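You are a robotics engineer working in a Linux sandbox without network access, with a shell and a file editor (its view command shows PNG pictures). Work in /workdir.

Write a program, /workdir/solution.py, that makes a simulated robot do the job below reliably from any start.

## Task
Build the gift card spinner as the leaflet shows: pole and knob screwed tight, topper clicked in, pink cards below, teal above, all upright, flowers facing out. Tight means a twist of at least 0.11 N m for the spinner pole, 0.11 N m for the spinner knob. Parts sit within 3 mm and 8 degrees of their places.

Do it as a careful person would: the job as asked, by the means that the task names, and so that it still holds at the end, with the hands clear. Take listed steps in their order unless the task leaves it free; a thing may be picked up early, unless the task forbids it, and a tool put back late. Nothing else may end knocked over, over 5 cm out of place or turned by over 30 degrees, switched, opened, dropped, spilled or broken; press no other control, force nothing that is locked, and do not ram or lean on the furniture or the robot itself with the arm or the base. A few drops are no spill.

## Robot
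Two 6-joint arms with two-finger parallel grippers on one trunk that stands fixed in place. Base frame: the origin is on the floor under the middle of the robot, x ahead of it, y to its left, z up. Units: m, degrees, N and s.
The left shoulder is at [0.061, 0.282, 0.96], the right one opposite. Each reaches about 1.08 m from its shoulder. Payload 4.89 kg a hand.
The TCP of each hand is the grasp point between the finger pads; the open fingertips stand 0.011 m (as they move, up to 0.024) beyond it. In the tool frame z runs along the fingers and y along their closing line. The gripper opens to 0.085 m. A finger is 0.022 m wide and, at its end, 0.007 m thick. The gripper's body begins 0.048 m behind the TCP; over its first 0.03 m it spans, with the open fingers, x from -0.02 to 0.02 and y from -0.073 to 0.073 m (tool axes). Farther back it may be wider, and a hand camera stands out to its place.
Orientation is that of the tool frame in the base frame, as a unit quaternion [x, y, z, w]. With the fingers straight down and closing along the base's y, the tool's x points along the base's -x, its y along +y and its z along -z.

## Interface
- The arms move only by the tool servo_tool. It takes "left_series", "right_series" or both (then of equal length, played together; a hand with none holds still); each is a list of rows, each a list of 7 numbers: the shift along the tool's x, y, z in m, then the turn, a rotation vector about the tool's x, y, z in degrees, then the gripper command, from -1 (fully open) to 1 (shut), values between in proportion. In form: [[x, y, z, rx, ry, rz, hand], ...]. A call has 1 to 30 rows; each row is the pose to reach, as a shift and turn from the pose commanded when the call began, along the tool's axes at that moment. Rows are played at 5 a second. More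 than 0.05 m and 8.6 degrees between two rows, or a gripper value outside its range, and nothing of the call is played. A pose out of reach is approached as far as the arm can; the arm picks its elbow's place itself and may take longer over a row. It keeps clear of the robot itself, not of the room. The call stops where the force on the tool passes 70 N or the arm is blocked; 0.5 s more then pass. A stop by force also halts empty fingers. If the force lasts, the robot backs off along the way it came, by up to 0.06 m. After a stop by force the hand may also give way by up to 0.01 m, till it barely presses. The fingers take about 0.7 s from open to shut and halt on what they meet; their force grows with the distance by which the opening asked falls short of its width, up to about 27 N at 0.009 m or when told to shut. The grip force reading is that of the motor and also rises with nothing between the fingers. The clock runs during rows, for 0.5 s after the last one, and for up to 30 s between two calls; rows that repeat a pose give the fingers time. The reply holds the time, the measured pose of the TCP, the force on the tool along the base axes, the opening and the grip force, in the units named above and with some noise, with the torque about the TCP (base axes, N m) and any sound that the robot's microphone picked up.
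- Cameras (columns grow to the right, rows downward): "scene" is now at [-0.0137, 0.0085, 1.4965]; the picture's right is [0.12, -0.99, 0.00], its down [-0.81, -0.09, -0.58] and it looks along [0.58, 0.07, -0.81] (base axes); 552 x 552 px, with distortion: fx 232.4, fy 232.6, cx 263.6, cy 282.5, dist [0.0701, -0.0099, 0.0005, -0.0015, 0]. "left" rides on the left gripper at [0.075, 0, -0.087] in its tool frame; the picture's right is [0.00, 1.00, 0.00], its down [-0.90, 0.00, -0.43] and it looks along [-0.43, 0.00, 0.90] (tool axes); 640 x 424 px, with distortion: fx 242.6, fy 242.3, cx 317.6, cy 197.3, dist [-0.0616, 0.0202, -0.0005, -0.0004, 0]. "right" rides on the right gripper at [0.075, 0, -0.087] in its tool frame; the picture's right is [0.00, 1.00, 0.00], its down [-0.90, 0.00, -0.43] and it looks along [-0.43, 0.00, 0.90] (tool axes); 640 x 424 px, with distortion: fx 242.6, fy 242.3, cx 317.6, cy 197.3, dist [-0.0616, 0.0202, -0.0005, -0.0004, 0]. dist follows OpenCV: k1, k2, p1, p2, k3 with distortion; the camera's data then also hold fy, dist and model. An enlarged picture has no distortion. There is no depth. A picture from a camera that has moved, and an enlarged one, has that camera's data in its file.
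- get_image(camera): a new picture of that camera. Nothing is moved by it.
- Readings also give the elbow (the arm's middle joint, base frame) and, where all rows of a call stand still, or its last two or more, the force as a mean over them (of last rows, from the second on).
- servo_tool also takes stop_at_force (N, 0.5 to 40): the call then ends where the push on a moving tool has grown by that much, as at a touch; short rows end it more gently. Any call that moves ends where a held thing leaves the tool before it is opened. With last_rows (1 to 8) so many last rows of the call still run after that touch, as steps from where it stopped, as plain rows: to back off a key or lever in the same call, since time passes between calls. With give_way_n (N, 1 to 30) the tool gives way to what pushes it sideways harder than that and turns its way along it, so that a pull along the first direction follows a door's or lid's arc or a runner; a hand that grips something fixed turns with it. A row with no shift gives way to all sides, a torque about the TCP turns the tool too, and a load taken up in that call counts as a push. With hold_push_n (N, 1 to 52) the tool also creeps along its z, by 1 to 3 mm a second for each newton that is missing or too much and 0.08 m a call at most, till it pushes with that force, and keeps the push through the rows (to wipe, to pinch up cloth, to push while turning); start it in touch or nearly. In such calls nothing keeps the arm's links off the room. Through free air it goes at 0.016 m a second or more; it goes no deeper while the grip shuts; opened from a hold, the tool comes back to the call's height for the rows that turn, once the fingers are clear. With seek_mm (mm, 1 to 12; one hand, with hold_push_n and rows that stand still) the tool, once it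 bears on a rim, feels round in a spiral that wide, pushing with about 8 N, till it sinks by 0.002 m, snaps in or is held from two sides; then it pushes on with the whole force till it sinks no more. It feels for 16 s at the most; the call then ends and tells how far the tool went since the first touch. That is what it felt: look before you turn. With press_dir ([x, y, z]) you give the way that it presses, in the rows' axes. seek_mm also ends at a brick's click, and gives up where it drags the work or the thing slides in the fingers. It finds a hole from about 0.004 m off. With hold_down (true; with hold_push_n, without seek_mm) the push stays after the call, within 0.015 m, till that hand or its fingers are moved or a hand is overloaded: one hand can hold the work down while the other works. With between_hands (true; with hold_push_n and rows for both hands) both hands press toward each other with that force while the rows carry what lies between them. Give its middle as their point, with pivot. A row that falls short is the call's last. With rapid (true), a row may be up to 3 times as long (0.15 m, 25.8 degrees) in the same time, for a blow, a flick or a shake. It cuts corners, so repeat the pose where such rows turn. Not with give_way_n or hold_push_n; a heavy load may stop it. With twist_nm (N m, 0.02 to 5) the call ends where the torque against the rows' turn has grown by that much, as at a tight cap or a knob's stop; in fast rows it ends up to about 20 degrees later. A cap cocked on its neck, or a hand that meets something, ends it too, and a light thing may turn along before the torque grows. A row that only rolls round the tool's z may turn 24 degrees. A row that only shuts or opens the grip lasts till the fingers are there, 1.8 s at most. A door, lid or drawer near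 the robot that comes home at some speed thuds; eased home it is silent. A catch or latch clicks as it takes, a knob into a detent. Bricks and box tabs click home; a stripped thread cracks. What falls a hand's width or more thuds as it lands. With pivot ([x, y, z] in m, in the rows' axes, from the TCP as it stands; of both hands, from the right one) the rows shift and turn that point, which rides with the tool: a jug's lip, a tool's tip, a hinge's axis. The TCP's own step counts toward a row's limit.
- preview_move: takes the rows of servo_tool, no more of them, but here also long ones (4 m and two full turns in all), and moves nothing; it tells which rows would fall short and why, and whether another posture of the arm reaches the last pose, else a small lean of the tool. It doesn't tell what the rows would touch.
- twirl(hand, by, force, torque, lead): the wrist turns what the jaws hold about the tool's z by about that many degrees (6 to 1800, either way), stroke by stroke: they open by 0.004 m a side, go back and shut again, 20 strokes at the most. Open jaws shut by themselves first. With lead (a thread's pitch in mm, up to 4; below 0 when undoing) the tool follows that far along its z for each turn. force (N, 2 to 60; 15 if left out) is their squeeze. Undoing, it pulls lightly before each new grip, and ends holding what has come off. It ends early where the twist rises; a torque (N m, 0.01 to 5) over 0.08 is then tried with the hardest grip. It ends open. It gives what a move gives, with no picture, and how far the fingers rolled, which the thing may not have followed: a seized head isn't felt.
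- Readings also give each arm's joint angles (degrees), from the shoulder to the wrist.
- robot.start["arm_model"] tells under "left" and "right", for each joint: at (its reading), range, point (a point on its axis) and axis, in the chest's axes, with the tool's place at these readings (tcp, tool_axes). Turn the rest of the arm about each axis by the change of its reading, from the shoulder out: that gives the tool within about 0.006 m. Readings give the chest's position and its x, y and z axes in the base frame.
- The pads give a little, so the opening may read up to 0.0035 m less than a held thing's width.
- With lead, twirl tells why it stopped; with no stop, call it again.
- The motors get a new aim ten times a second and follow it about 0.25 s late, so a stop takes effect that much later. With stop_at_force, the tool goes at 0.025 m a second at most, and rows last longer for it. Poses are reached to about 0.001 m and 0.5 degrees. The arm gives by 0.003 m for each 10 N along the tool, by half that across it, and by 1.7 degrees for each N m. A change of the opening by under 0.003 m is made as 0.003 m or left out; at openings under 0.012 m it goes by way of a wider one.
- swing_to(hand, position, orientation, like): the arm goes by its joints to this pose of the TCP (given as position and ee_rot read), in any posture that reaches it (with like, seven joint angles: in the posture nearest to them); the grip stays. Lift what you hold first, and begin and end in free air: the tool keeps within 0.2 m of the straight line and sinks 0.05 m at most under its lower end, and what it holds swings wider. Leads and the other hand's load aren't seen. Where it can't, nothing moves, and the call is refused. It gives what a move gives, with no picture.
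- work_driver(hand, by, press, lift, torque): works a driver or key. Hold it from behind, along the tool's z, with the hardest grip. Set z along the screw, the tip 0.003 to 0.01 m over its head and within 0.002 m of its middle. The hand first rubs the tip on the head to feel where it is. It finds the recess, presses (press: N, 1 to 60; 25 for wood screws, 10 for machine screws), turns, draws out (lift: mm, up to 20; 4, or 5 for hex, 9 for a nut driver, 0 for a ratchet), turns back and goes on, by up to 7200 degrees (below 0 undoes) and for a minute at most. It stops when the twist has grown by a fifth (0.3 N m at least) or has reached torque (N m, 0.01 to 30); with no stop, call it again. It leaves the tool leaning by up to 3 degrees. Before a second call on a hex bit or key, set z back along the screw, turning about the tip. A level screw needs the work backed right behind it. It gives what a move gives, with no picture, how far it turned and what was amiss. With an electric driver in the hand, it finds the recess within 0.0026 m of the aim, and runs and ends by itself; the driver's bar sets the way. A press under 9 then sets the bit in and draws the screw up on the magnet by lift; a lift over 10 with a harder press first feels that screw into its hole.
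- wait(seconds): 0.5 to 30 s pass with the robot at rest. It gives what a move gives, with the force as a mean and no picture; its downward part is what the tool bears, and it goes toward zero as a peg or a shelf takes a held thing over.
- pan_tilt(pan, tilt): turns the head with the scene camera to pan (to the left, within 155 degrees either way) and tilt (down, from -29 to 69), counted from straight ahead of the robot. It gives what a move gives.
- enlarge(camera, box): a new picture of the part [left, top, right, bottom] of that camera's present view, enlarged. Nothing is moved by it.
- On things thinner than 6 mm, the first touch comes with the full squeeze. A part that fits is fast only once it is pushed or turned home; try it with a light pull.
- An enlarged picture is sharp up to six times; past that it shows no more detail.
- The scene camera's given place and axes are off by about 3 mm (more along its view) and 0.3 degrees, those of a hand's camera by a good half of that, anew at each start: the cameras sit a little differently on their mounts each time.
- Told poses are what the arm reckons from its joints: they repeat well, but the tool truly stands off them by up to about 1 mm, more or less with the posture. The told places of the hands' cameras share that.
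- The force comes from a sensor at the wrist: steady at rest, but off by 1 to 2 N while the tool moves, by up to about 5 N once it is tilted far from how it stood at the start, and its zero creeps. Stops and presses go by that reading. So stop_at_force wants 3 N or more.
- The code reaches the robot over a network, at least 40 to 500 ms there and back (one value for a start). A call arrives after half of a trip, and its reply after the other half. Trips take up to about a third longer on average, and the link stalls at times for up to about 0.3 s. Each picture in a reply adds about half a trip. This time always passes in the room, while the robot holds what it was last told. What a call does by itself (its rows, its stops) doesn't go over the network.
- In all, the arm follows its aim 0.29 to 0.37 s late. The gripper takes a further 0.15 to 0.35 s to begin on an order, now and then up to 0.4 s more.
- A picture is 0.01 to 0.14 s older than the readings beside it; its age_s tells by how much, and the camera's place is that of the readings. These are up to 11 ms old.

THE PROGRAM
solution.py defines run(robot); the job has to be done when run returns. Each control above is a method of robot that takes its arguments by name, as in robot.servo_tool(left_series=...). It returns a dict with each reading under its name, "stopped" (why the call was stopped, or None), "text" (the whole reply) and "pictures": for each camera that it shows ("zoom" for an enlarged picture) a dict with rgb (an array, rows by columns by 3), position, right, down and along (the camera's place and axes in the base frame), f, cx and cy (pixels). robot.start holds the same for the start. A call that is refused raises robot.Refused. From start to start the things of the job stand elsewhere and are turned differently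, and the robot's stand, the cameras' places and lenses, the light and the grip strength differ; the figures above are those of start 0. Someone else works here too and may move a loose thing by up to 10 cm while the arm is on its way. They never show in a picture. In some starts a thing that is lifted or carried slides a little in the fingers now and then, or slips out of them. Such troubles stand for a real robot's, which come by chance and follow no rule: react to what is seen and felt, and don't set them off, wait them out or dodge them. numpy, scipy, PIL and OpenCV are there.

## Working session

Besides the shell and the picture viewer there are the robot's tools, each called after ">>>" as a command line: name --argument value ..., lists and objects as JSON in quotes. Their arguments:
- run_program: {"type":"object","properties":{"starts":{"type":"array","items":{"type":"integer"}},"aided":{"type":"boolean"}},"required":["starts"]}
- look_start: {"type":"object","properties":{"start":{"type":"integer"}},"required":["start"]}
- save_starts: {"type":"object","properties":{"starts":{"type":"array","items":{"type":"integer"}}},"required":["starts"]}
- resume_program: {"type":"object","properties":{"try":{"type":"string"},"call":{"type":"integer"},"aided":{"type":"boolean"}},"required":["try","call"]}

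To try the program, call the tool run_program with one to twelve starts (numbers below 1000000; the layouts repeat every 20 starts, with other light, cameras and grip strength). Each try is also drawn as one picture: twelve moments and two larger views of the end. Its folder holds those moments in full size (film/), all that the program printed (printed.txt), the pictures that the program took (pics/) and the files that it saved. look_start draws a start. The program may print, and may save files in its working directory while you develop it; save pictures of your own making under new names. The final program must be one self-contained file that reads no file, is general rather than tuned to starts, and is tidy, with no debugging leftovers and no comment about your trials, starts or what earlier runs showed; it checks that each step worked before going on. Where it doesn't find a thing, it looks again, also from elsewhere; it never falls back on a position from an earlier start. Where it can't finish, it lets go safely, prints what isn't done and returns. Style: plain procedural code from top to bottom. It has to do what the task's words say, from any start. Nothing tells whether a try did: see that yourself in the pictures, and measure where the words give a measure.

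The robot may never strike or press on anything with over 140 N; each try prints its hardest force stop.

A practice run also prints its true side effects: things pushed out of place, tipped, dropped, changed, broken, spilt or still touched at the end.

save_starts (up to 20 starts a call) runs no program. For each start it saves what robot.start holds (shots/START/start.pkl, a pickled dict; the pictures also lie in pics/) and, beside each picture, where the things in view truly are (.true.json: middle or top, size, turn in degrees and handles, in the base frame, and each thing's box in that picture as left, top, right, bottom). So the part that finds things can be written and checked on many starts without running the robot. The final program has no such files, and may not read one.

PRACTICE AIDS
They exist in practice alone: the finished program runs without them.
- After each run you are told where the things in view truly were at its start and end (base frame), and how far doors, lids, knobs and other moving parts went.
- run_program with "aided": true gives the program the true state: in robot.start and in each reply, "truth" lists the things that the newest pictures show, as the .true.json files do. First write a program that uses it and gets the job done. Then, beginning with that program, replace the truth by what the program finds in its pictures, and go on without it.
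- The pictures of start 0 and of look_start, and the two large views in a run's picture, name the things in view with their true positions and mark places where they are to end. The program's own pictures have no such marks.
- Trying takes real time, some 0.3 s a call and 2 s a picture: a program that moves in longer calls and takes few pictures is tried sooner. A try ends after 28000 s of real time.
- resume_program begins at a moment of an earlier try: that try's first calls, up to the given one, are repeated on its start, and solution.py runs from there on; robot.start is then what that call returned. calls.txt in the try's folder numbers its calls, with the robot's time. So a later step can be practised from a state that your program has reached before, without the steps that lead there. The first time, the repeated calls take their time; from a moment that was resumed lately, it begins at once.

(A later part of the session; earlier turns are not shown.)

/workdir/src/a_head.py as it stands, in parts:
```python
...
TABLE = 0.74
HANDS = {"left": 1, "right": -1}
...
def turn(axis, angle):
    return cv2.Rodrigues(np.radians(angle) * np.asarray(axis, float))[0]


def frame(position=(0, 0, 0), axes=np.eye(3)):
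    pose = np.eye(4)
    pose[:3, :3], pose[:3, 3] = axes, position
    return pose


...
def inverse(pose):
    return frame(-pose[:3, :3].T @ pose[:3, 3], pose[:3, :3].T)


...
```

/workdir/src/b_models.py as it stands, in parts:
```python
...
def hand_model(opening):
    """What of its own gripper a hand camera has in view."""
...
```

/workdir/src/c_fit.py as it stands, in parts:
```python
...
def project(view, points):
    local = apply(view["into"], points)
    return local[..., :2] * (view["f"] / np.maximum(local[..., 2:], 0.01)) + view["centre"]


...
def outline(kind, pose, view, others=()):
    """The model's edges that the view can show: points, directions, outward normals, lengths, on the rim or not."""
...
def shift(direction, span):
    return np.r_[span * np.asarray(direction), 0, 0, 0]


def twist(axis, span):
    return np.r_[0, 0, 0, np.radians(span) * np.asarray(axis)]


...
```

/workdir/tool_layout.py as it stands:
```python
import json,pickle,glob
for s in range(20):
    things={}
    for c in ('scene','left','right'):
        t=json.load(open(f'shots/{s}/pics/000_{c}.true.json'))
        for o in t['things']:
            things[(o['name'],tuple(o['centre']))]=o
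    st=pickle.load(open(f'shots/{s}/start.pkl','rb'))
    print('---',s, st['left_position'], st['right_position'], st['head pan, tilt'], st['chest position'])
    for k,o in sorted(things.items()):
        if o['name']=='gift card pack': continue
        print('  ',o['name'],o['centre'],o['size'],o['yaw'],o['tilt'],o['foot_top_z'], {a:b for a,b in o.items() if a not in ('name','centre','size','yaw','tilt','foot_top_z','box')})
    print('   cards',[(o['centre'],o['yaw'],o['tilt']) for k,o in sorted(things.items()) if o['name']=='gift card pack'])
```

```bash
cd /workdir && cat src/c_fit.py && cat dev/xlib.py dev/xlib2.py && cat dev/mont.py && ls runs
```

```text
# ---------------------------------------------------------------- fitting models to pictures

def project(view, points):
    local = apply(view["into"], points)
    return local[..., :2] * (view["f"] / np.maximum(local[..., 2:], 0.01)) + view["centre"]


def lookup(image, pixels):
    """The image's values at pixels, given as rows by columns by (u, v)."""
    return cv2.remap(image, pixels.astype(np.float32), None, cv2.INTER_LINEAR, borderMode=cv2.BORDER_REPLICATE)


def in_picture(view, pixels, border=3):
    return np.all((pixels > border) & (pixels < np.array(view["image"].shape[1::-1]) - 1 - border), axis=-1)


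def hidden(points, eye, solids, pose=np.eye(4), behind=False):
    """Which points have one of the solids before them (or, with behind, anywhere on their line of sight)."""
    back = inverse(pose)
    eye = apply(back, eye)
    rays = apply(back, points) - eye
    result = np.zeros(len(rays), bool)
    limit = 9 if behind else 1 - 0.001 / np.linalg.norm(rays, axis=1)
    for solid in solids:
        rates = solid["faces"] @ rays.T + 1e-12
        shares = (solid["levels"] - 0.0001 - solid["faces"] @ eye)[:, None] / rates
        enter = np.where(rates < 0, shares, 0).max(0)
        result |= (enter < np.where(rates > 0, shares, 9).min(0)) & (enter < limit)
    return result


def outline(kind, pose, view, others=()):
    """The model's edges that the view can show: points, directions, outward normals, lengths, on the rim or not."""
    shape = MODELS[kind]
    eye = apply(inverse(pose), view["pose"][:3, 3])
    sight = eye - shape["points"]
    sight /= np.linalg.norm(sight, axis=1)[:, None]
    facing_a, facing_b = np.sum(shape["face_a"] * sight, 1), np.sum(shape["face_b"] * sight, 1)
    contour = (facing_a > 0) != (facing_b > 0)
    keep = np.flatnonzero(contour | shape["sharp"] & (facing_a > 0.1) & (facing_b > 0.1))
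    keep = keep[~hidden(shape["points"][keep], eye, shape["solids"])]
    points = apply(pose, shape["points"][keep])
    seen = in_picture(view, project(view, points))
    for solids, place in (view["hand"], *others):
        if seen.any():
            seen[seen] = ~hidden(points[seen], view["pose"][:3, 3], solids, place)
    keep, points = keep[seen], points[seen]
    out = np.cross(shape["along"][keep], sight[keep])
    foreshortening = np.linalg.norm(out, axis=1) + 1e-9
    out *= (np.sign(np.sum(out * (shape["face_a"] + shape["face_b"])[keep], 1) + 1e-9) / foreshortening)[:, None]
    rim = contour[keep] & ~hidden(shape["points"][keep] + 0.0015 * out, eye, shape["solids"], behind=True)
    return {"points": points, "along": shape["along"][keep] @ pose[:3, :3].T, "out": out @ pose[:3, :3].T,
            "length": shape["length"][keep] * foreshortening, "rim": rim}


def edge_profiles(kind, edges, view, offsets):
    """How much the picture looks like an edge of this kind of thing, at each offset along each edge's normal."""
    across = edges["points"][:, None] + offsets[:, None] * edges["out"][:, None]
    pixels = [project(view, across + shift * edges["along"][:, None]) for shift in (-0.001, 0, 0.001)]
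    colours = sum(lookup(view["image"], p) for p in pixels) / 3
    pixel = np.linalg.norm(edges["points"].mean(0) - view["pose"][:3, 3]) / view["f"]
    step = offsets[1] - offsets[0]
    width = max(1.2 * pixel, 0.0003, 0.8 * step) / step
    slope = np.linalg.norm(ndimage.gaussian_filter1d(colours, width, axis=1, order=1), axis=2) * width
    slope /= 0.25 + ndimage.gaussian_filter1d(colours.mean(2), 3 * width, axis=1)
    strength = slope / (slope + 0.03)
    strength *= (slope / (ndimage.maximum_filter1d(slope, 2 * int(2 * width) + 1, axis=1) + 1e-6)) ** 3
    likeness = lookup(view["colours"][MODELS[kind]["colour"]], pixels[1])
    gap = int(max(2.5 * pixel, 0.001) / step + 1)
    inside, outside = (ndimage.shift(likeness, (0, way * gap), order=0, mode="nearest") for way in (1, -1))
    return strength * np.where(edges["rim"][:, None], 0.3 + 0.7 * inside * (1 - 0.5 * outside), 0.6)


def moved(pose, middle, motion):
    """The pose after a shift (motion[:3]) and a turn about the middle (motion[3:], in radians)."""
    axes = cv2.Rodrigues(np.array(motion[3:]))[0]
    return frame(middle + motion[:3] - axes @ middle, axes) @ pose


def shift(direction, span):
    return np.r_[span * np.asarray(direction), 0, 0, 0]


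def twist(axis, span):
    return np.r_[0, 0, 0, np.radians(span) * np.asarray(axis)]


def solve_edges(profiles, offsets, rates, weights, start, widths, stiffness):
    """The amounts of motion that bring the edges onto the nearest marks in their profiles."""
    amounts = start
    for width in widths:
        near = profiles * np.exp(-0.5 * ((offsets - (rates @ amounts)[:, None]) / width) ** 2)
        mass = near.sum(1) + 1e-9
        trust = weights * near.max(1) ** 2
        amounts = np.linalg.solve((rates.T * trust) @ rates + stiffness, (rates.T * trust) @ (near @ offsets / mass))
    return amounts


def fit(kind, pose, views, freedoms, others=(), rounds=3):
    """Moves the model within the freedoms (shifts and twists) onto the pictures. Gives its pose and a mark, 0 to 1."""
    freedoms, span = np.array(freedoms), 1.0
    for _ in range(rounds):
        middle = apply(pose, MODELS[kind]["middle"])
        parts = [(view, outline(kind, pose, view, others)) for view in views]
        parts = [(view, edges) for view, edges in parts if len(edges["points"]) > 5]
        if not parts:
            return pose, 0.0
        rates = np.vstack([np.c_[edges["out"], np.cross(edges["points"] - middle, edges["out"])] @ freedoms.T
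                           for _, edges in parts])
        weights = np.concatenate([edges["length"] for _, edges in parts])
        weights /= weights.sum()
        reach = span * np.linalg.norm(rates, axis=1).max() + 0.002
        offsets = np.linspace(-reach, reach, 81)
        step = offsets[1] - offsets[0]
        profiles = np.vstack([edge_profiles(kind, edges, view, offsets) for view, edges in parts])
        ticks = np.linspace(-span, span, {1: 41, 2: 31, 3: 13, 4: 7}.get(len(freedoms), 5))
        trials = np.stack(np.meshgrid(*[ticks] * len(freedoms)), -1).reshape(-1, len(freedoms))
        blur = max(0.3 * (ticks[1] - ticks[0]) * np.linalg.norm(rates, axis=1).mean(), step)
        columns = np.clip(np.rint(trials @ rates.T / step + 40), 0, 80).astype(int)
        marks = ndimage.gaussian_filter1d(profiles, blur / step, axis=1)[np.arange(len(rates)), columns] @ weights
        best = trials[np.argmax(marks * (1 - 0.03 * np.sum((trials / span) ** 2, 1)))]
        widths = np.geomspace(2 * blur, max(step, 0.0003), 10)
        best = solve_edges(profiles, offsets, rates, weights, best, widths, 1e-10 * np.eye(len(freedoms)))
        pose, span = moved(pose, middle, best @ freedoms), span / 3
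    columns = np.clip(np.rint(rates @ best / step + 40), 0, 80).astype(int)
    profiles = ndimage.maximum_filter1d(profiles, 2 * int(0.0004 / step) + 1, axis=1)
    return pose, float(profiles[np.arange(len(rates)), columns] @ weights)


import numpy as np, cv2, json
from scipy.spatial.transform import Rotation as Rot
np.set_printoptions(precision=4, suppress=True, linewidth=160)
S = {}
DOWN = np.diag([-1.0, 1.0, -1.0])
def rz(a): return Rot.from_euler('z', a, degrees=True).as_matrix()
def ry(a): return Rot.from_euler('y', a, degrees=True).as_matrix()
def rx(a): return Rot.from_euler('x', a, degrees=True).as_matrix()
def tool(yaw=0, pitch=0):
    "pitch>0: fingers lean forward (away from camera side)"
    return rz(yaw) @ ry(-pitch) @ DOWN
def init(robot):
    S['robot'] = robot; S['r'] = robot.start; S['grip'] = {}; S['cmd']={}
    for h in ('left','right'):
        S['grip'][h] = -1.0
        S['cmd'][h] = pose(h)
def pose(h):
    r = S['r']
    return np.array(r[h+'_position']), Rot.from_quat(r[h+'_ee_rot']).as_matrix()
def gcmd(w): return float(np.clip(1-2*w/0.085,-1,1))
def call(name, **kw):
    r = getattr(S['robot'], name)(**kw)
    if 'left_position' in r: S['r'] = r
    return r
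def rows_to(h, way, step=0.045, astep=8.0):
    p0, R0 = S['cmd'][h]
    out=[]; pa,Ra=p0,R0
    for p,R in way:
        rv = Rot.from_matrix(Ra.T@R).as_rotvec()
        n = max(1,int(np.ceil(max(np.linalg.norm(p-pa)/step, np.degrees(np.linalg.norm(rv))/astep))))
        for i in range(1,n+1):
            out.append((pa+(p-pa)*i/n, Ra@Rot.from_rotvec(rv*i/n).as_matrix()))
        pa,Ra=p,R
    return out
def move(h, p=None, R=None, w=None, step=0.045, astep=8.0, hold=0, show=False, **kw):
    p0,R0=S['cmd'][h]
    p = p0 if p is None else np.array(p,float); R = R0 if R is None else R
    if w is not None: S['grip'][h]=gcmd(w)
    path = rows_to(h, [(p,R)], step, astep); path += [path[-1]]*hold
    while path:
        part, path = path[:20 if len(path)>20 and np.degrees(Rot.from_matrix(R0.T@R).magnitude())>165 else 30], path[20 if len(path)>20 and np.degrees(Rot.from_matrix(R0.T@R).magnitude())>165 else 30:]
        p0,R0=S['cmd'][h]
        rows=[[*(R0.T@(q-p0)), *Rot.from_matrix(R0.T@Q).as_rotvec(degrees=True), S['grip'][h]] for q,Q in part]
        r=call('servo_tool', **{h+'_series':[[float(x) for x in row] for row in rows]}, **kw)
        S['cmd'][h]=part[-1]
        if r['stopped'] or kw.get('hold_push_n') or kw.get('give_way_n'):
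            S['cmd'][h]=pose(h)
            if r['stopped']: print('STOP', r['stopped'])
            break
    if show: rep(h)
    return r
def rep(h, tag=''):
    r=S['r']; p,R=pose(h); pc,Rc=S['cmd'][h]
    extra=[l for l in r['text'].split('\n') if not l.startswith(('left_','right_','chest','head','time_s'))]
    print(f"{tag} t={r['time_s']} {h} p={p} err={np.round((p-pc)*1000,1)} a={np.round(Rot.from_matrix(R@Rc.T).as_rotvec(degrees=True),2)} F={r[h+'_contact_force']} M={r[h+'_moment']} w={r[h+'_grip_width']} g={r[h+'_gripper_force']}", extra if extra else '')
CAMP=np.array([0.075,0,-0.087]); CAMA=np.array([-0.4314,0,0.9022])
def look(h, target, dist, yaw=0, pitch=0, up=0.0):
    R=tool(yaw,pitch)
    a=R@ry(up)@CAMA
    p=np.array(target)-a*dist-R@CAMP
    move(h,p,R)
def project(pic, P):
    P=np.atleast_2d(P)-np.array(pic['position'])
    x,y,z=P@pic['right'],P@pic['down'],P@pic['along']
    x,y=x/z,y/z
    if 'dist' in pic:
        k1,k2,p1,p2,k3=pic['dist']; r2=x*x+y*y; k=1+k1*r2+k2*r2*r2+k3*r2**3
        x,y=x*k+2*p1*x*y+p2*(r2+2*x*x), y*k+p1*(r2+2*y*y)+2*p2*x*y
    return np.stack([pic['f']*x+pic['cx'], pic.get('fy',pic['f'])*y+pic['cy']],1)
def snap(h): return call('get_image',camera=h)['pictures'][h]
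def zoom(h, target, half):
    p,R=pose(h); c=p+R@CAMP
    pic=dict(position=c,right=R[:,1],along=R@CAMA,down=np.cross(R@CAMA,R[:,1]),f=242.5,cx=318,cy=200)
    u,v=project(pic,target)[0]; s=242.5*half/np.linalg.norm(np.array(target)-c)
    box=[int(u-1.5*s),int(v-s),int(u+1.5*s),int(v+s)]
    box=[max(0,box[0]),max(0,box[1]),min(640,box[2]),min(424,box[3])]
    return call('enlarge',camera=h,box=box)['pictures']['zoom']
def truth(name, r=None):
    return [t for t in (r or S['robot'].start)['truth'] if t['name']==name]
from PIL import Image
def sv(pic,name):
    Image.fromarray(pic['rgb']).save(name+'.png')
    d={k:(np.array(v).tolist() if k!='model' else v) for k,v in pic.items() if k!='rgb'}
    d['read']={k:v for k,v in S['r'].items() if k.startswith(('left_','right_','time'))}
    d['truth']=S['r'].get('truth')
    json.dump(d,open(name+'.json','w'))
def move(h, p=None, R=None, w=None, step=0.045, astep=8.0, hold=2, show=False, **kw):
    S['cmd'][h]=pose(h)
    p0,R0=S['cmd'][h]
    p = p0 if p is None else np.array(p,float); R = R0 if R is None else R
    if w is not None: S['grip'][h]=gcmd(w)
    path = rows_to(h, [(p,R)], step, astep); path += [path[-1]]*hold
    while path:
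        part, path = path[:30], path[30:]
        p0,R0=S['cmd'][h]
        rows=[[*(R0.T@(q-p0)), *Rot.from_matrix(R0.T@Q).as_rotvec(degrees=True), S['grip'][h]] for q,Q in part]
        r=call('servo_tool', **{h+'_series':[[float(x) for x in row] for row in rows]}, **kw)
        S['cmd'][h]=part[-1]
        if r['stopped']: print('STOP', r['stopped']); break
    if show: rep(h, show if isinstance(show,str) else '')
    return r
def rep(h, tag=''):
    r=S['r']; p,R=pose(h); pc,Rc=S['cmd'][h]
    extra=[l for l in r['text'].split('\n') if not l.startswith(('left_','right_','chest','head','time_s')) and 'joints allow' not in l]
    print(f"{tag} t={r['time_s']} p={p} e={np.round((p-pc)*1000,1)} a={np.round(Rot.from_matrix(R@Rc.T).as_rotvec(degrees=True),1)} F={r[h+'_contact_force']} M={r[h+'_moment']} w={r[h+'_grip_width']} g={r[h+'_gripper_force']}", extra if extra else '')
def grip(h,w,show=False,n=1):
    S['grip'][h]=gcmd(w)
    call('servo_tool',**{h+'_series':[[0,0,0,0,0,0,S['grip'][h]]]*n})
    if show: rep(h,show)
def up(h,z): 
    p,R=pose(h); move(h,[p[0],p[1],z])
def tip(w): return 0.011+np.sqrt(0.05715**2-(w/2-0.0049)**2)-0.0435
def near(name,p):
    T=[t for t in S['r'].get('truth',[]) if t['name']==name]
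    return min(T,key=lambda t:np.linalg.norm(np.array(t['centre'])[:len(p)]-p)) if T else None
def tr(h,*names):
    call('get_image',camera=h)
    for t in S['r']['truth']:
        if t['name'] in names: print('   truth',t['name'],t['centre'],t['yaw'],t['tilt'],t['foot_top_z'])
def inhand(h,name):
    sv(call('enlarge',camera=h,box=[200,140,440,340])['pictures']['zoom'],name)
import sys
from PIL import Image
# usage: mont.py out cols scale rot files...
out,cols,sc,rot=sys.argv[1],int(sys.argv[2]),float(sys.argv[3]),int(sys.argv[4])
ims=[Image.open(f).convert('RGB').rotate(rot,expand=True) for f in sys.argv[5:]]
w=int(max(i.width for i in ims)*sc);h=int(max(i.height for i in ims)*sc)
W=Image.new('RGB',(w*cols,h*((len(ims)+cols-1)//cols)))
for k,i in enumerate(ims): W.paste(i.resize((int(i.width*sc),int(i.height*sc)),Image.LANCZOS),((k%cols)*w,(k//cols)*h))
W.save(out)
002_start0
003_start0
004_start0
005_start19
006_start19
007_start19
008_start19
009_start0
009_start13
009_start8
010_start1
010_start10
010_start11
010_start12
010_start14
010_start16
010_start18
010_start3
010_start4
010_start5
010_start7
010_start9
```

```bash
cd /workdir && ls runs/010_start1 runs/009_start0 runs/004_start0 runs/008_start19 runs/005_start19 runs/006_start19 runs/007_start19 && python -c "
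import json
d=json.load(open('runs/010_start1/sv_left0.json'))
for k,v in d.items():
    if k!='truth': print(k,v)
for t in d['truth']: print(t)
" && python tool_layout.py | head -60
```

```text
runs/004_start0:
calls.txt
cards0.json
cards0.png
cards1.json
cards1.png
cards2.json
cards2.png
carousel_a.json
carousel_a.png
film
film.png
foot_a.json
foot_a.png
foot_top.json
foot_top.png
knob_a.json
knob_a.png
knob_e0.json
knob_e0.png
knob_e1.json
knob_e1.png
leaf0.json
leaf0.png
leaf1.json
leaf1.png
leaf2.json
leaf2.png
leaf3.json
leaf3.png
leaf4.json
leaf4.png
leaf5.json
leaf5.png
pics
pole_a.json
pole_a.png
pole_top.json
pole_top.png
printed.txt
ring_a.json
ring_a.png
solution.py
topper_a.json
topper_a.png

runs/005_start19:
calls.txt
car_0.json
car_0.png
car_1.json
car_1.png
car_2.json
car_2.png
film
film.png
pics
pole_0.json
pole_0.png
pole_1.json
pole_1.png
pole_2.json
pole_2.png
printed.txt
ring_0.json
ring_0.png
ring_1.json
ring_1.png
ring_2.json
ring_2.png
solution.py

runs/006_start19:
calls.txt
card_0.json
card_0.png
card_1.json
card_1.png
card_2.json
card_2.png
card_3.json
card_3.png
card_over.json
card_over.png
film
film.png
pics
printed.txt
solution.py

runs/007_start19:
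calls.txt
film
film.png
knob_0.json
knob_0.png
knob_1.json
knob_1.png
knob_2.json
knob_2.png
knob_3.json
knob_3.png
knob_4.json
knob_4.png
knob_5.json
knob_5.png
knob_6.json
knob_6.png
pics
printed.txt
scene_z.json
scene_z.png
solution.py

runs/008_start19:
c2.json
c2.png
c3.json
c3.png
calls.txt
film
film.png
k0.json
k0.png
k1.json
k1.png
k2.json
k2.png
k3.json
k3.png
pics
printed.txt
solution.py
t0.json
t0.png
t1.json
t1.png
t2.json
t2.png
t3.json
t3.png

runs/009_start0:
cal_left0.json
cal_left0.png
cal_left1.json
cal_left1.png
cal_left2.json
cal_left2.png
cal_left3.json
cal_left3.png
cal_left4.json
cal_left4.png
cal_left5.json
cal_left5.png
cal_right0.json
cal_right0.png
cal_right1.json
cal_right1.png
cal_right2.json
cal_right2.png
cal_right3.json
cal_right3.png
cal_right4.json
cal_right4.png
cal_right5.json
cal_right5.png
calls.txt
film
film.png
foot_in.json
foot_in.png
pics
printed.txt
solution.py
sv_left0.json
sv_left0.png
sv_left1.json
sv_left1.png
sv_left2.json
sv_left2.png
sv_right0.json
sv_right0.png
sv_right1.json
sv_right1.png
sv_right2.json
sv_right2.png

runs/010_start1:
calls.txt
film
film.png
pics
printed.txt
solution.py
sv_left0.json
sv_left0.png
sv_left1.json
sv_left1.png
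sv_left2.json
sv_left2.png
sv_right0.json
sv_right0.png
sv_right1.json
sv_right1.png
sv_right2.json
sv_right2.png
position [0.4968, 0.3604, 1.1592]
right [-0.0032, 1.0, 0.0026]
down [0.8618, 0.0014, 0.5072]
along [0.5072, 0.0039, -0.8618]
f 344.1
cx 315.9
cy 293.5
age_s 0.123
read {'time_s': 7.7, 'left_position': [0.5796, 0.3602, 1.0794], 'left_ee_rot': [-0.001, 0.999, 0.001, 0.043], 'left_contact_force': [-1.1, -0.6, 0.3], 'left_mean force': [-0.34, -1.1, 0.04], 'left_moment': [0.09, -0.14, 0.01], 'left_grip_width': 0.0853, 'left_gripper_force': 0.1, 'left_joint angles': [-8.6, -0.1, 0.0, 100.8, 105.7, 89.4, -8.4], 'left_elbow': [0.0601, 0.4132, 1.3849], 'right_position': [0.4203, -0.5, 1.08], 'right_ee_rot': [0.0, 1.0, 0.0, 0.0], 'right_contact_force': [0.1, -0.8, 0.2], 'right_mean force': [0.08, -0.49, 0.05], 'right_moment': [0.12, -0.01, 0.0], 'right_grip_width': 0.0853, 'right_gripper_force': 0.1, 'right_joint angles': [-33.8, -20.2, 0.0, 115.6, 95.4, 90.0, -33.9], 'right_elbow': [-0.0578, -0.3331, 1.3588]}
{'name': 'spinner foot', 'centre': [0.833, 0.112, 0.777], 'size': [0.15, 0.15, 0.075], 'yaw': -103.0, 'tilt': 0, 'foot_top_z': [0.74, 0.815]}
{'name': 'bearing ring', 'centre': [0.551, 0.21, 0.746], 'size': [0.03, 0.03, 0.012], 'yaw': -149.0, 'tilt': 0, 'foot_top_z': [0.74, 0.752]}
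{'name': 'card carousel', 'centre': [0.684, 0.322, 0.757], 'size': [0.118, 0.118, 0.034], 'yaw': 71.0, 'tilt': 0, 'foot_top_z': [0.74, 0.774]}
{'name': 'gift card pack', 'centre': [0.621, 0.47, 0.786], 'size': [0.056, 0.006, 0.076], 'yaw': -73.0, 'tilt': 0, 'foot_top_z': [0.748, 0.824]}
{'name': 'gift card pack', 'centre': [0.71, 0.497, 0.786], 'size': [0.056, 0.006, 0.076], 'yaw': -73.0, 'tilt': 0, 'foot_top_z': [0.748, 0.824]}
{'name': 'gift card pack', 'centre': [0.771, -0.241, 0.786], 'size': [0.056, 0.006, 0.076], 'yaw': -56.0, 'tilt': 0, 'foot_top_z': [0.748, 0.824]}
{'name': 'gift card pack', 'centre': [0.809, -0.215, 0.786], 'size': [0.056, 0.006, 0.076], 'yaw': -56.0, 'tilt': 0, 'foot_top_z': [0.748, 0.824]}
{'name': 'card carousel', 'centre': [0.647, 0.079, 0.757], 'size': [0.118, 0.118, 0.034], 'yaw': -63.0, 'tilt': 0, 'foot_top_z': [0.74, 0.774]}
{'name': 'gift card pack', 'centre': [0.666, 0.484, 0.786], 'size': [0.056, 0.006, 0.076], 'yaw': -73.0, 'tilt': 0, 'foot_top_z': [0.748, 0.824]}
{'name': 'gift card pack', 'centre': [0.754, 0.51, 0.786], 'size': [0.056, 0.006, 0.076], 'yaw': -73.0, 'tilt': 0, 'foot_top_z': [0.748, 0.824]}
{'name': 'gift card pack', 'centre': [0.732, -0.266, 0.786], 'size': [0.056, 0.006, 0.076], 'yaw': -56.0, 'tilt': 0, 'foot_top_z': [0.748, 0.824]}
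{'name': 'gift card pack', 'centre': [0.847, -0.19, 0.786], 'size': [0.056, 0.006, 0.076], 'yaw': -56.0, 'tilt': 0, 'foot_top_z': [0.748, 0.824]}
{'name': 'spinner pole', 'centre': [0.775, -0.01, 0.803], 'size': [0.025, 0.025, 0.127], 'yaw': -64.0, 'tilt': 0, 'foot_top_z': [0.74, 0.867]}
{'name': 'spinner knob', 'centre': [0.66, 0.199, 0.754], 'size': [0.028, 0.028, 0.036], 'yaw': -131.0, 'tilt': 90, 'foot_top_z': [0.74, 0.768]}
{'name': 'price topper', 'centre': [0.594, -0.066, 0.746], 'size': [0.056, 0.014, 0.055], 'yaw': 69.0, 'tilt': 96, 'foot_top_z': [0.736, 0.756]}
{'name': 'slotted card holder', 'centre': [0.688, 0.49, 0.752], 'size': [0.08, 0.17, 0.024], 'yaw': -73.0, 'tilt': 0, 'foot_top_z': [0.74, 0.764]}
--- 0 [0.5492, 0.2892, 1.0819] [0.5267, -0.1914, 1.0258] [6.7, 54.3] [-0.0001, 0.0001, 0.9599]
   bearing ring [0.597, 0.159, 0.746] [0.03, 0.03, 0.012] -2.0 0 [0.74, 0.752] {}
   card carousel [0.726, -0.115, 0.757] [0.118, 0.118, 0.034] 60.0 0 [0.74, 0.774] {}
   card carousel [0.733, 0.273, 0.757] [0.118, 0.118, 0.034] -75.0 0 [0.74, 0.774] {}
   price topper [0.974, -0.074, 0.746] [0.056, 0.014, 0.055] 99.0 96 [0.736, 0.756] {}
   slotted card holder [0.767, -0.313, 0.752] [0.08, 0.17, 0.024] -70.0 0 [0.74, 0.764] {}
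   spinner foot [0.876, 0.076, 0.777] [0.15, 0.15, 0.075] -104.0 0 [0.74, 0.815] {}
   spinner knob [0.714, 0.157, 0.754] [0.028, 0.028, 0.036] -74.0 90 [0.74, 0.768] {}
   spinner pole [0.844, -0.097, 0.803] [0.025, 0.025, 0.127] -129.0 0 [0.74, 0.867] {}
   cards [([0.652, 0.414, 0.786], -88.0, 0), ([0.698, 0.416, 0.786], -88.0, 0), ([0.702, -0.337, 0.786], -70.0, 0), ([0.744, 0.418, 0.786], -88.0, 0), ([0.745, -0.321, 0.786], -70.0, 0), ([0.789, -0.305, 0.786], -70.0, 0), ([0.79, 0.42, 0.786], -88.0, 0), ([0.832, -0.289, 0.786], -70.0, 0)]
--- 1 [0.6292, 0.407, 1.0721] [0.5548, -0.0791, 1.0289] [8.1, 45.7] [0.0, 0.0, 0.9598]
   bearing ring [0.551, 0.21, 0.746] [0.03, 0.03, 0.012] -149.0 0 [0.74, 0.752] {}
   card carousel [0.647, 0.079, 0.757] [0.118, 0.118, 0.034] -63.0 0 [0.74, 0.774] {}
   card carousel [0.684, 0.322, 0.757] [0.118, 0.118, 0.034] 71.0 0 [0.74, 0.774] {}
   price topper [0.594, -0.066, 0.746] [0.056, 0.014, 0.055] 69.0 96 [0.736, 0.756] {}
   slotted card holder [0.688, 0.49, 0.752] [0.08, 0.17, 0.024] -73.0 0 [0.74, 0.764] {}
   spinner foot [0.833, 0.112, 0.777] [0.15, 0.15, 0.075] -103.0 0 [0.74, 0.815] {}
   spinner knob [0.66, 0.199, 0.754] [0.028, 0.028, 0.036] -131.0 90 [0.74, 0.768] {}
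   spinner pole [0.775, -0.01, 0.803] [0.025, 0.025, 0.127] -64.0 0 [0.74, 0.867] {}
   cards [([0.621, 0.47, 0.786], -73.0, 0), ([0.666, 0.484, 0.786], -73.0, 0), ([0.71, 0.497, 0.786], -73.0, 0), ([0.732, -0.266, 0.786], -56.0, 0), ([0.754, 0.51, 0.786], -73.0, 0), ([0.771, -0.241, 0.786], -56.0, 0), ([0.809, -0.215, 0.786], -56.0, 0), ([0.847, -0.19, 0.786], -56.0, 0)]
--- 2 [0.6123, 0.352, 1.0915] [0.6444, -0.2421, 1.0953] [6.7, 48.4] [0.0001, 0.0001, 0.9599]
   bearing ring [0.872, 0.158, 0.746] [0.03, 0.03, 0.012] 128.0 0 [0.74, 0.752] {}
   card carousel [0.686, 0.221, 0.757] [0.118, 0.118, 0.034] -56.0 0 [0.74, 0.774] {}
   card carousel [0.725, -0.141, 0.757] [0.118, 0.118, 0.034] 179.0 0 [0.74, 0.774] {}
   price topper [0.922, -0.099, 0.746] [0.056, 0.014, 0.055] 74.0 96 [0.736, 0.756] {}
   slotted card holder [0.744, -0.285, 0.752] [0.08, 0.17, 0.024] -112.0 0 [0.74, 0.764] {}
   spinner foot [0.764, 0.031, 0.777] [0.15, 0.15, 0.075] -168.0 0 [0.74, 0.815] {}
   spinner knob [0.918, 0.098, 0.754] [0.028, 0.028, 0.036] -153.0 90 [0.74, 0.768] {}
   spinner pole [0.838, -0.089, 0.803] [0.025, 0.025, 0.127] -86.0 0 [0.74, 0.867] {}
   cards [([0.68, -0.26, 0.786], -112.0, 0), ([0.723, -0.277, 0.786], -112.0, 0), ([0.749, 0.365, 0.786], -57.0, 0), ([0.765, -0.294, 0.786], -112.0, 0), ([0.788, 0.39, 0.786], -57.0, 0), ([0.808, -0.311, 0.786], -112.0, 0), ([0.826, 0.415, 0.786], -57.0, 0), ([0.865, 0.44, 0.786], -57.0, 0)]
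--- 3 [0.6364, 0.3177, 1.0164] [0.6527, -0.2411, 1.0526] [-0.7, 34.6] [0.0001, -0.0, 0.9598]
   bearing ring [0.954, 0.201, 0.746] [0.03, 0.03, 0.012] -4.0 0 [0.74, 0.752] {}
   card carousel [0.669, -0.053, 0.757] [0.118, 0.118, 0.034] 146.0 0 [0.74, 0.774] {}
   card carousel [0.757, 0.14, 0.757] [0.118, 0.118, 0.034] 113.0 0 [0.74, 0.774] {}
   price topper [0.615, -0.312, 0.746] [0.056, 0.014, 0.055] 161.0 96 [0.736, 0.756] {}
   slotted card holder [0.793, 0.355, 0.752] [0.08, 0.17, 0.024] -80.0 0 [0.74, 0.764] {}
   spinner foot [0.873, -0.063, 0.777] [0.15, 0.15, 0.075] -3.0 0 [0.74, 0.815] {}
   spinner knob [0.612, 0.363, 0.754] [0.028, 0.028, 0.036] 25.0 90 [0.74, 0.768] {}
   spinner pole [0.766, -0.204, 0.803] [0.025, 0.025, 0.127] -97.0 0 [0.74, 0.867] {}
   cards [([0.711, -0.343, 0.786], -107.0, 0), ([0.725, 0.343, 0.786], -80.0, 0), ([0.755, -0.357, 0.786], -107.0, 0), ([0.771, 0.351, 0.786], -80.0, 0), ([0.799, -0.371, 0.786], -107.0, 0), ([0.816, 0.359, 0.786], -80.0, 0), ([0.843, -0.384, 0.786], -107.0, 0), ([0.861, 0.367, 0.786], -80.0, 0)]
--- 4 [0.5997, 0.1757, 1.0867] [0.618, -0.3848, 0.9996] [-7.2, 49.7] [0.0002, -0.0001, 0.96]
   bearing ring [0.902, -0.05, 0.746] [0.03, 0.03, 0.012] 156.0 0 [0.74, 0.752] {}
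   card carousel [0.686, -0.261, 0.757] [0.118, 0.118, 0.034] 107.0 0 [0.74, 0.774] {}
   card carousel [0.705, 0.096, 0.757] [0.118, 0.118, 0.034] 3.0 0 [0.74, 0.774] {}
   price topper [0.919, -0.124, 0.746] [0.056, 0.014, 0.055] -87.0 96 [0.736, 0.756] {}
   slotted card holder [0.872, -0.441, 0.752] [0.08, 0.17, 0.024] -87.0 0 [0.74, 0.764] {}
   spinner foot [0.785, -0.083, 0.777] [0.15, 0.15, 0.075] -90.0 0 [0.74, 0.815] {}
   spinner knob [0.94, 0.231, 0.754] [0.028, 0.028, 0.036] 2.0 90 [0.74, 0.768] {}
   spinner pole [0.84, -0.202, 0.803] [0.025, 0.025, 0.127] -89.0 0 [0.74, 0.867] {}
   cards [([0.699, 0.229, 0.786], -72.0, 0), ([0.743, 0.244, 0.786], -72.0, 0), ([0.786, 0.258, 0.786], -72.0, 0), ([0.803, -0.445, 0.786], -87.0, 0), ([0.83, 0.273, 0.786], -72.0, 0), ([0.849, -0.443, 0.786], -87.0, 0), ([0.895, -0.44, 0.786], -87.0, 0), ([0.941, -0.437, 0.786], -87.0, 0)]
--- 5 [0.5846, 0.1679, 1.0477] [0.5203, -0.3406, 1.0529] [-2.8, 49.3] [0.0, 0.0001, 0.96]
   bearing ring [0.773, 0.211, 0.746] [0.03, 0.03, 0.012] -94.0 0 [0.74, 0.752] {}
   card carousel [0.595, -0.299, 0.757] [0.118, 0.118, 0.034] -87.0 0 [0.74, 0.774] {}
   card carousel [0.628, 0.101, 0.757] [0.118, 0.118, 0.034] -74.0 0 [0.74, 0.774] {}
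   price topper [0.835, -0.199, 0.746] [0.056, 0.014, 0.055] -108.0 96 [0.736, 0.756] {}
   slotted card holder [0.63, 0.3, 0.752] [0.08, 0.17, 0.024] -59.0 0 [0.74, 0.764] {}
   spinner foot [0.577, -0.114, 0.777] [0.15, 0.15, 0.075] -1.0 0 [0.74, 0.815] {}
   spinner knob [0.728, -0.223, 0.754] [0.028, 0.028, 0.036] -13.0 90 [0.74, 0.768] {}
   spinner pole [0.692, -0.289, 0.803] [0.025, 0.025, 0.127] -117.0 0 [0.74, 0.867] {}
   cards [([0.57, 0.265, 0.786], -59.0, 0), ([0.61, 0.289, 0.786], -59.0, 0), ([0.649, 0.312, 0.786], -59.0, 0), ([0.673, -0.491, 0.786], -63.0, 0), ([0.689, 0.335, 0.786], -59.0, 0), ([0.714, -0.47, 0.786], -63.0, 0), ([0.755, -0.449, 0.786], -63.0, 0), ([0.796, -0.428, 0.786], -63.0, 0)]Traceback (most recent call last):
  File "/workdir/tool_layout.py", line 12, in <module>
    print('  ',o['name'],o['centre'],o['size'],o['yaw'],o['tilt'],o['foot_top_z'], {a:b for a,b in o.items() if a not in ('name','centre','size','yaw','tilt','foot_top_z','box')})
    ~~~~~^^^^^^^^^^^^^^^^^^^^^^^^^^^^^^^^^^^^^^^^^^^^^^^^^^^^^^^^^^^^^^^^^^^^^^^^^^^^^^^^^^^^^^^^^^^^^^^^^^^^^^^^^^^^^^^^^^^^^^^^^^^^^^^^^^^^^^^^^^^^^^^^^^^^^^^^^^^^^^^^^^^^^^^^^^
BrokenPipeError: [Errno 32] Broken pipe
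```

```bash
cd /workdir && python dev/mont.py m.png 3 1.0 180 runs/010_start1/sv_left1.png runs/010_start1/sv_left2.png runs/010_start1/sv_right1.png runs/010_start1/sv_left0.png runs/010_start1/sv_right2.png runs/010_start1/sv_right0.png && python -c "
from PIL import Image
print(Image.open('/workdir/m.png').size)"
```

```text
(1920, 844)
```

View /workdir/m.png

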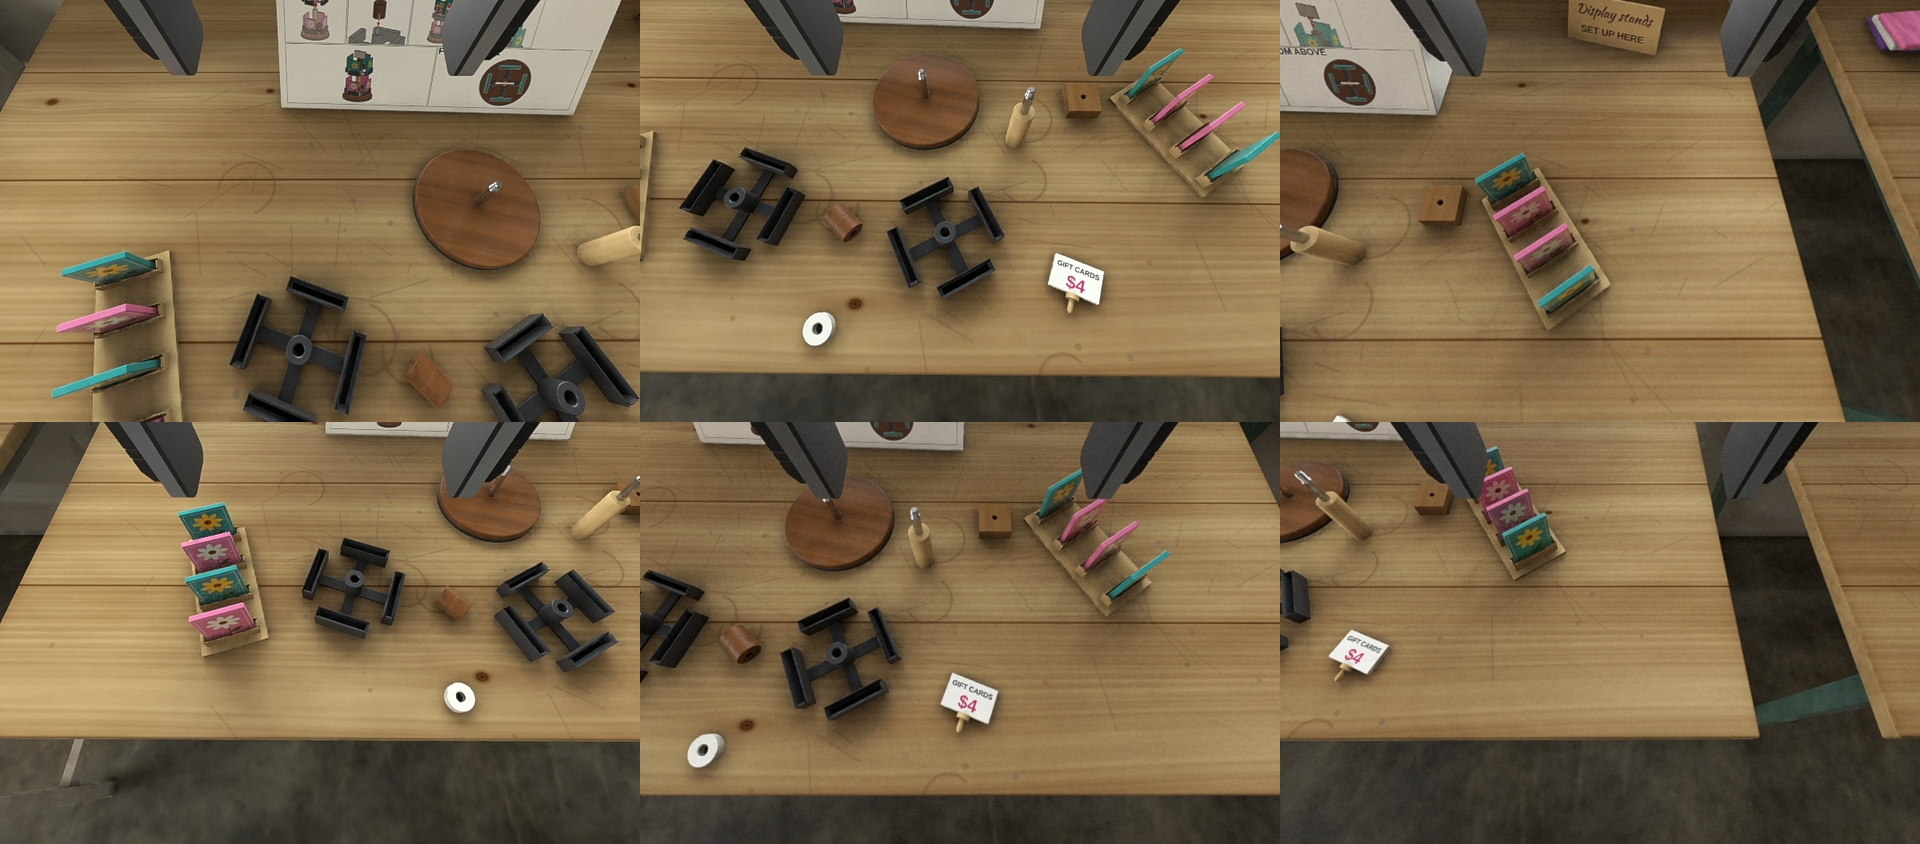

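```bash
cd /workdir && cat > src/c_aview.py <<'EOF'
# ---------------------------------------------------------------- pictures

def colour_maps(image):
    """How much each pixel looks like each material. The image is divided by the table's colour."""
    logs = np.log(cv2.GaussianBlur(image, (0, 0), 0.8) + 0.03)
    light, red, blue = logs.mean(2), logs[..., 0] - logs[..., 1], logs[..., 2] - logs[..., 1]
    grey = expit((blue - 0.15) / 0.03) * expit((red + 0.45) / 0.04) * expit((-0.02 - red) / 0.03)
    return {"grey": grey, "white": grey * expit((light - 0.25) / 0.08), "black": grey * expit(-(light + 0.1) / 0.1),
            "pink": expit((red - 0.08) / 0.03) * expit((blue - 0.3) / 0.04), "teal": expit((-0.5 - red) / 0.05),
            "brown": expit((red - 0.06) / 0.02) * expit((0.22 - blue) / 0.03),
            "pale": expit((0.1 - np.abs(red)) / 0.03) * expit((0.15 - blue) / 0.03)}


def aim(view, camera):
    view["pose"], view["into"] = camera, inverse(camera)


def make_view(picture, tool, opening, table_colour=None):
    rgb = picture["rgb"].astype(np.float32)
    view = {"f": picture["f"], "centre": np.array([picture["cx"], picture["cy"]]), "tool": tool,
            "hand": (hand_model(opening), tool), "image": rgb}
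    view["told"] = frame(picture["position"], Rotation.from_matrix(
        np.transpose([picture["right"], picture["down"], picture["along"]])).as_matrix())
    aim(view, view["told"])
    if table_colour is None:
        table_colour = np.median(rgb[rgb[..., 0] > 1.25 * rgb[..., 2]], axis=0)
    view.update(table_colour=table_colour, image=rgb / table_colour)
    view["colours"] = colour_maps(view["image"])
    return view


EOF
sed -i 's/^from scipy.spatial.transform import Rotation/from scipy.spatial.transform import Rotation\nfrom scipy.special import expit/' src/a_head.py
cat > dev/lib.py <<'EOF'
import glob, json, sys, time
from PIL import Image
for _f in sorted(glob.glob('/workdir/src/*.py')):
    exec(compile(open(_f).read(), _f, 'exec'))
np.set_printoptions(precision=4, suppress=True, linewidth=160)
NAMES={'spinner foot':'foot','bearing ring':'ring','card carousel':'carousel','spinner pole':'pole','spinner knob':'knob','price topper':'topper','gift card pack':'card','slotted card holder':'holder'}
def load(path, hand=None, table=None):
    d=json.load(open(path+'.json')); d['rgb']=np.array(Image.open(path+'.png').convert('RGB'))
    if 'read' in d:
        r=d['read']
        hand=hand or min(HANDS,key=lambda h:np.linalg.norm(np.array(r[h+'_position'])-d['position']))
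        tool=frame(r[hand+'_position'],Rotation.from_quat(r[hand+'_ee_rot']).as_matrix()); w=r[hand+'_grip_width']
    else: tool=frame([0,0,5]); w=.085
    v=make_view(d,tool,w,table); v['rgb']=d['rgb']; v['truth']=d.get('truth') or []; v['name']=path; v['side']=hand; v['w']=w
    return v
def tpose(t, kind=None):
    kind=kind or NAMES[t['name']]; c=np.array(t['centre']); yaw=t['yaw']
    if kind in('card','pink','teal'): return frame([c[0],c[1],c[2]-.038],turn(Z,yaw-90))
    if kind=='holder': return frame([c[0],c[1],TABLE],turn(Z,yaw-90))
    if t['tilt']<10: return frame([c[0],c[1],t['foot_top_z'][0]],turn(Z,yaw))
    if kind=='knob': R=turn(Z,yaw+180)@turn(Y,90); return frame(c-R@[0,0,.018],R)
    if kind=='topper': R=turn(Z,yaw-90)@turn(Y,96); return frame(c-R@[0,0,.0275],R)
def draw(v, items, sc=2, crop=None, gain=1.0):
    im=np.clip(v['rgb'].astype(np.float32)*gain,0,255).astype(np.uint8)
    im=cv2.resize(im,None,fx=sc,fy=sc,interpolation=cv2.INTER_CUBIC); allp=[]
    for kind,pose in items:
        e=outline(kind,pose,v)
        if not len(e['points']): continue
        p=(project(v,e['points'])+.5)*sc-.5; allp.append(p)
        for q,r in zip(p,e['rim']): cv2.circle(im,(int(round(q[0])),int(round(q[1]))),1,(0,255,0) if r else (255,255,0),-1)
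    if crop and allp:
        p=np.vstack(allp); lo=np.maximum(p.min(0)-crop,0).astype(int); hi=(p.max(0)+crop).astype(int); im=im[lo[1]:hi[1],lo[0]:hi[0]]
    return im[::-1,::-1]
def sheet(ims, out, cols=3, size=(640,480)):
    W=np.zeros((size[1]*((len(ims)+cols-1)//cols),size[0]*cols,3),np.uint8)
    for k,i in enumerate(ims):
        s=min(size[0]/i.shape[1],size[1]/i.shape[0]); i=cv2.resize(np.ascontiguousarray(i),None,fx=s,fy=s,interpolation=cv2.INTER_AREA if s<1 else cv2.INTER_CUBIC)[:size[1],:size[0]]
        W[(k//cols)*size[1]:(k//cols)*size[1]+i.shape[0],(k%cols)*size[0]:(k%cols)*size[0]+i.shape[1]]=i
    Image.fromarray(W).save(out)
EOF
cat > dev/t1.py <<'EOF'
exec(open('/workdir/dev/lib.py').read())
import pickle
T=json.load(open(glob.glob('shots/0/pics/*scene*.true.json')[0]))
T=T if isinstance(T,list) else list(T.values())[0]
ims=[]
for name,kind in (('carousel_a','carousel'),('foot_a','foot'),('knob_a','knob'),('pole_a','pole'),('ring_a','ring'),('topper_a','topper')):
    v=load('runs/004_start0/'+name,table=np.array([140,113,75],np.float32))
    c=[t for t in T if NAMES.get(t['name'])==kind]
    t=min(c,key=lambda t:np.linalg.norm(project(v,np.array(t['centre']))-[320,212]))
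    p=tpose(t); t0=time.time()
    q,m=fit(kind,p,[v],[shift(X,.004),shift(Y,.004)]+([twist(Z,5)] if kind in('carousel','knob','topper') else []))
    print(name,(q-p)[:3,3]*1000,m,time.time()-t0, v['f'], np.linalg.norm(v['pose'][:3,3]-q[:3,3]))
    ims.append(draw(v,[(kind,q)],2,40,2 if kind=='carousel' else 1))
sheet(ims,'m.png',3,(660,560))
EOF
ls shots/0 shots/0/pics; python dev/t1.py
```

```text
shots/0:
pics
start.pkl

shots/0/pics:
000_left.json
000_left.png
000_left.true.json
000_right.json
000_right.png
000_right.true.json
000_scene.json
000_scene.png
000_scene.true.jsonTraceback (most recent call last):
  File "/workdir/dev/t1.py", line 8, in <module>
    c=[t for t in T if NAMES.get(t['name'])==kind]
                  ^
TypeError: 'float' object is not iterable
```

```bash
cd /workdir && python -c "
import json
d=json.load(open('shots/0/pics/000_scene.true.json'))
print({k:(v if not isinstance(v,list) else len(v)) for k,v in d.items()})"; head -8 tool_layout.py
```

```text
{'time_s': 0.0, 'things': 16}
import json,pickle,glob
for s in range(20):
    things={}
    for c in ('scene','left','right'):
        t=json.load(open(f'shots/{s}/pics/000_{c}.true.json'))
        for o in t['things']:
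            things[(o['name'],tuple(o['centre']))]=o
    st=pickle.load(open(f'shots/{s}/start.pkl','rb'))
```

```bash
cd /workdir && sed -i "s/^T=T if isinstance.*/T=T['things']/" dev/t1.py && python dev/t1.py
```

```text
carousel_a [0.5433 0.8204 0.    ] 0.48571137313315177 0.07712745666503906 476.2 0.20114084973700916
foot_a [1.3841 1.965  0.    ] 0.4081662961914166 0.03183722496032715 572.4 0.28179060093825303
knob_a [0.5652 2.2978 0.    ] 0.6835102654769147 0.008632421493530273 1086.2 0.165588442031552
pole_a [-0.267  1.458  0.   ] 0.3886817043741965 0.02133631706237793 549.8 0.26502264419844185
ring_a [-2.9659 -1.4578  0.    ] 0.08995465955857533 0.009344816207885742 1086.2 0.16184575676463928
topper_a [0.0615 1.6158 0.    ] 0.5006478566900427 0.01757192611694336 1118.6 0.19672381472545342
```

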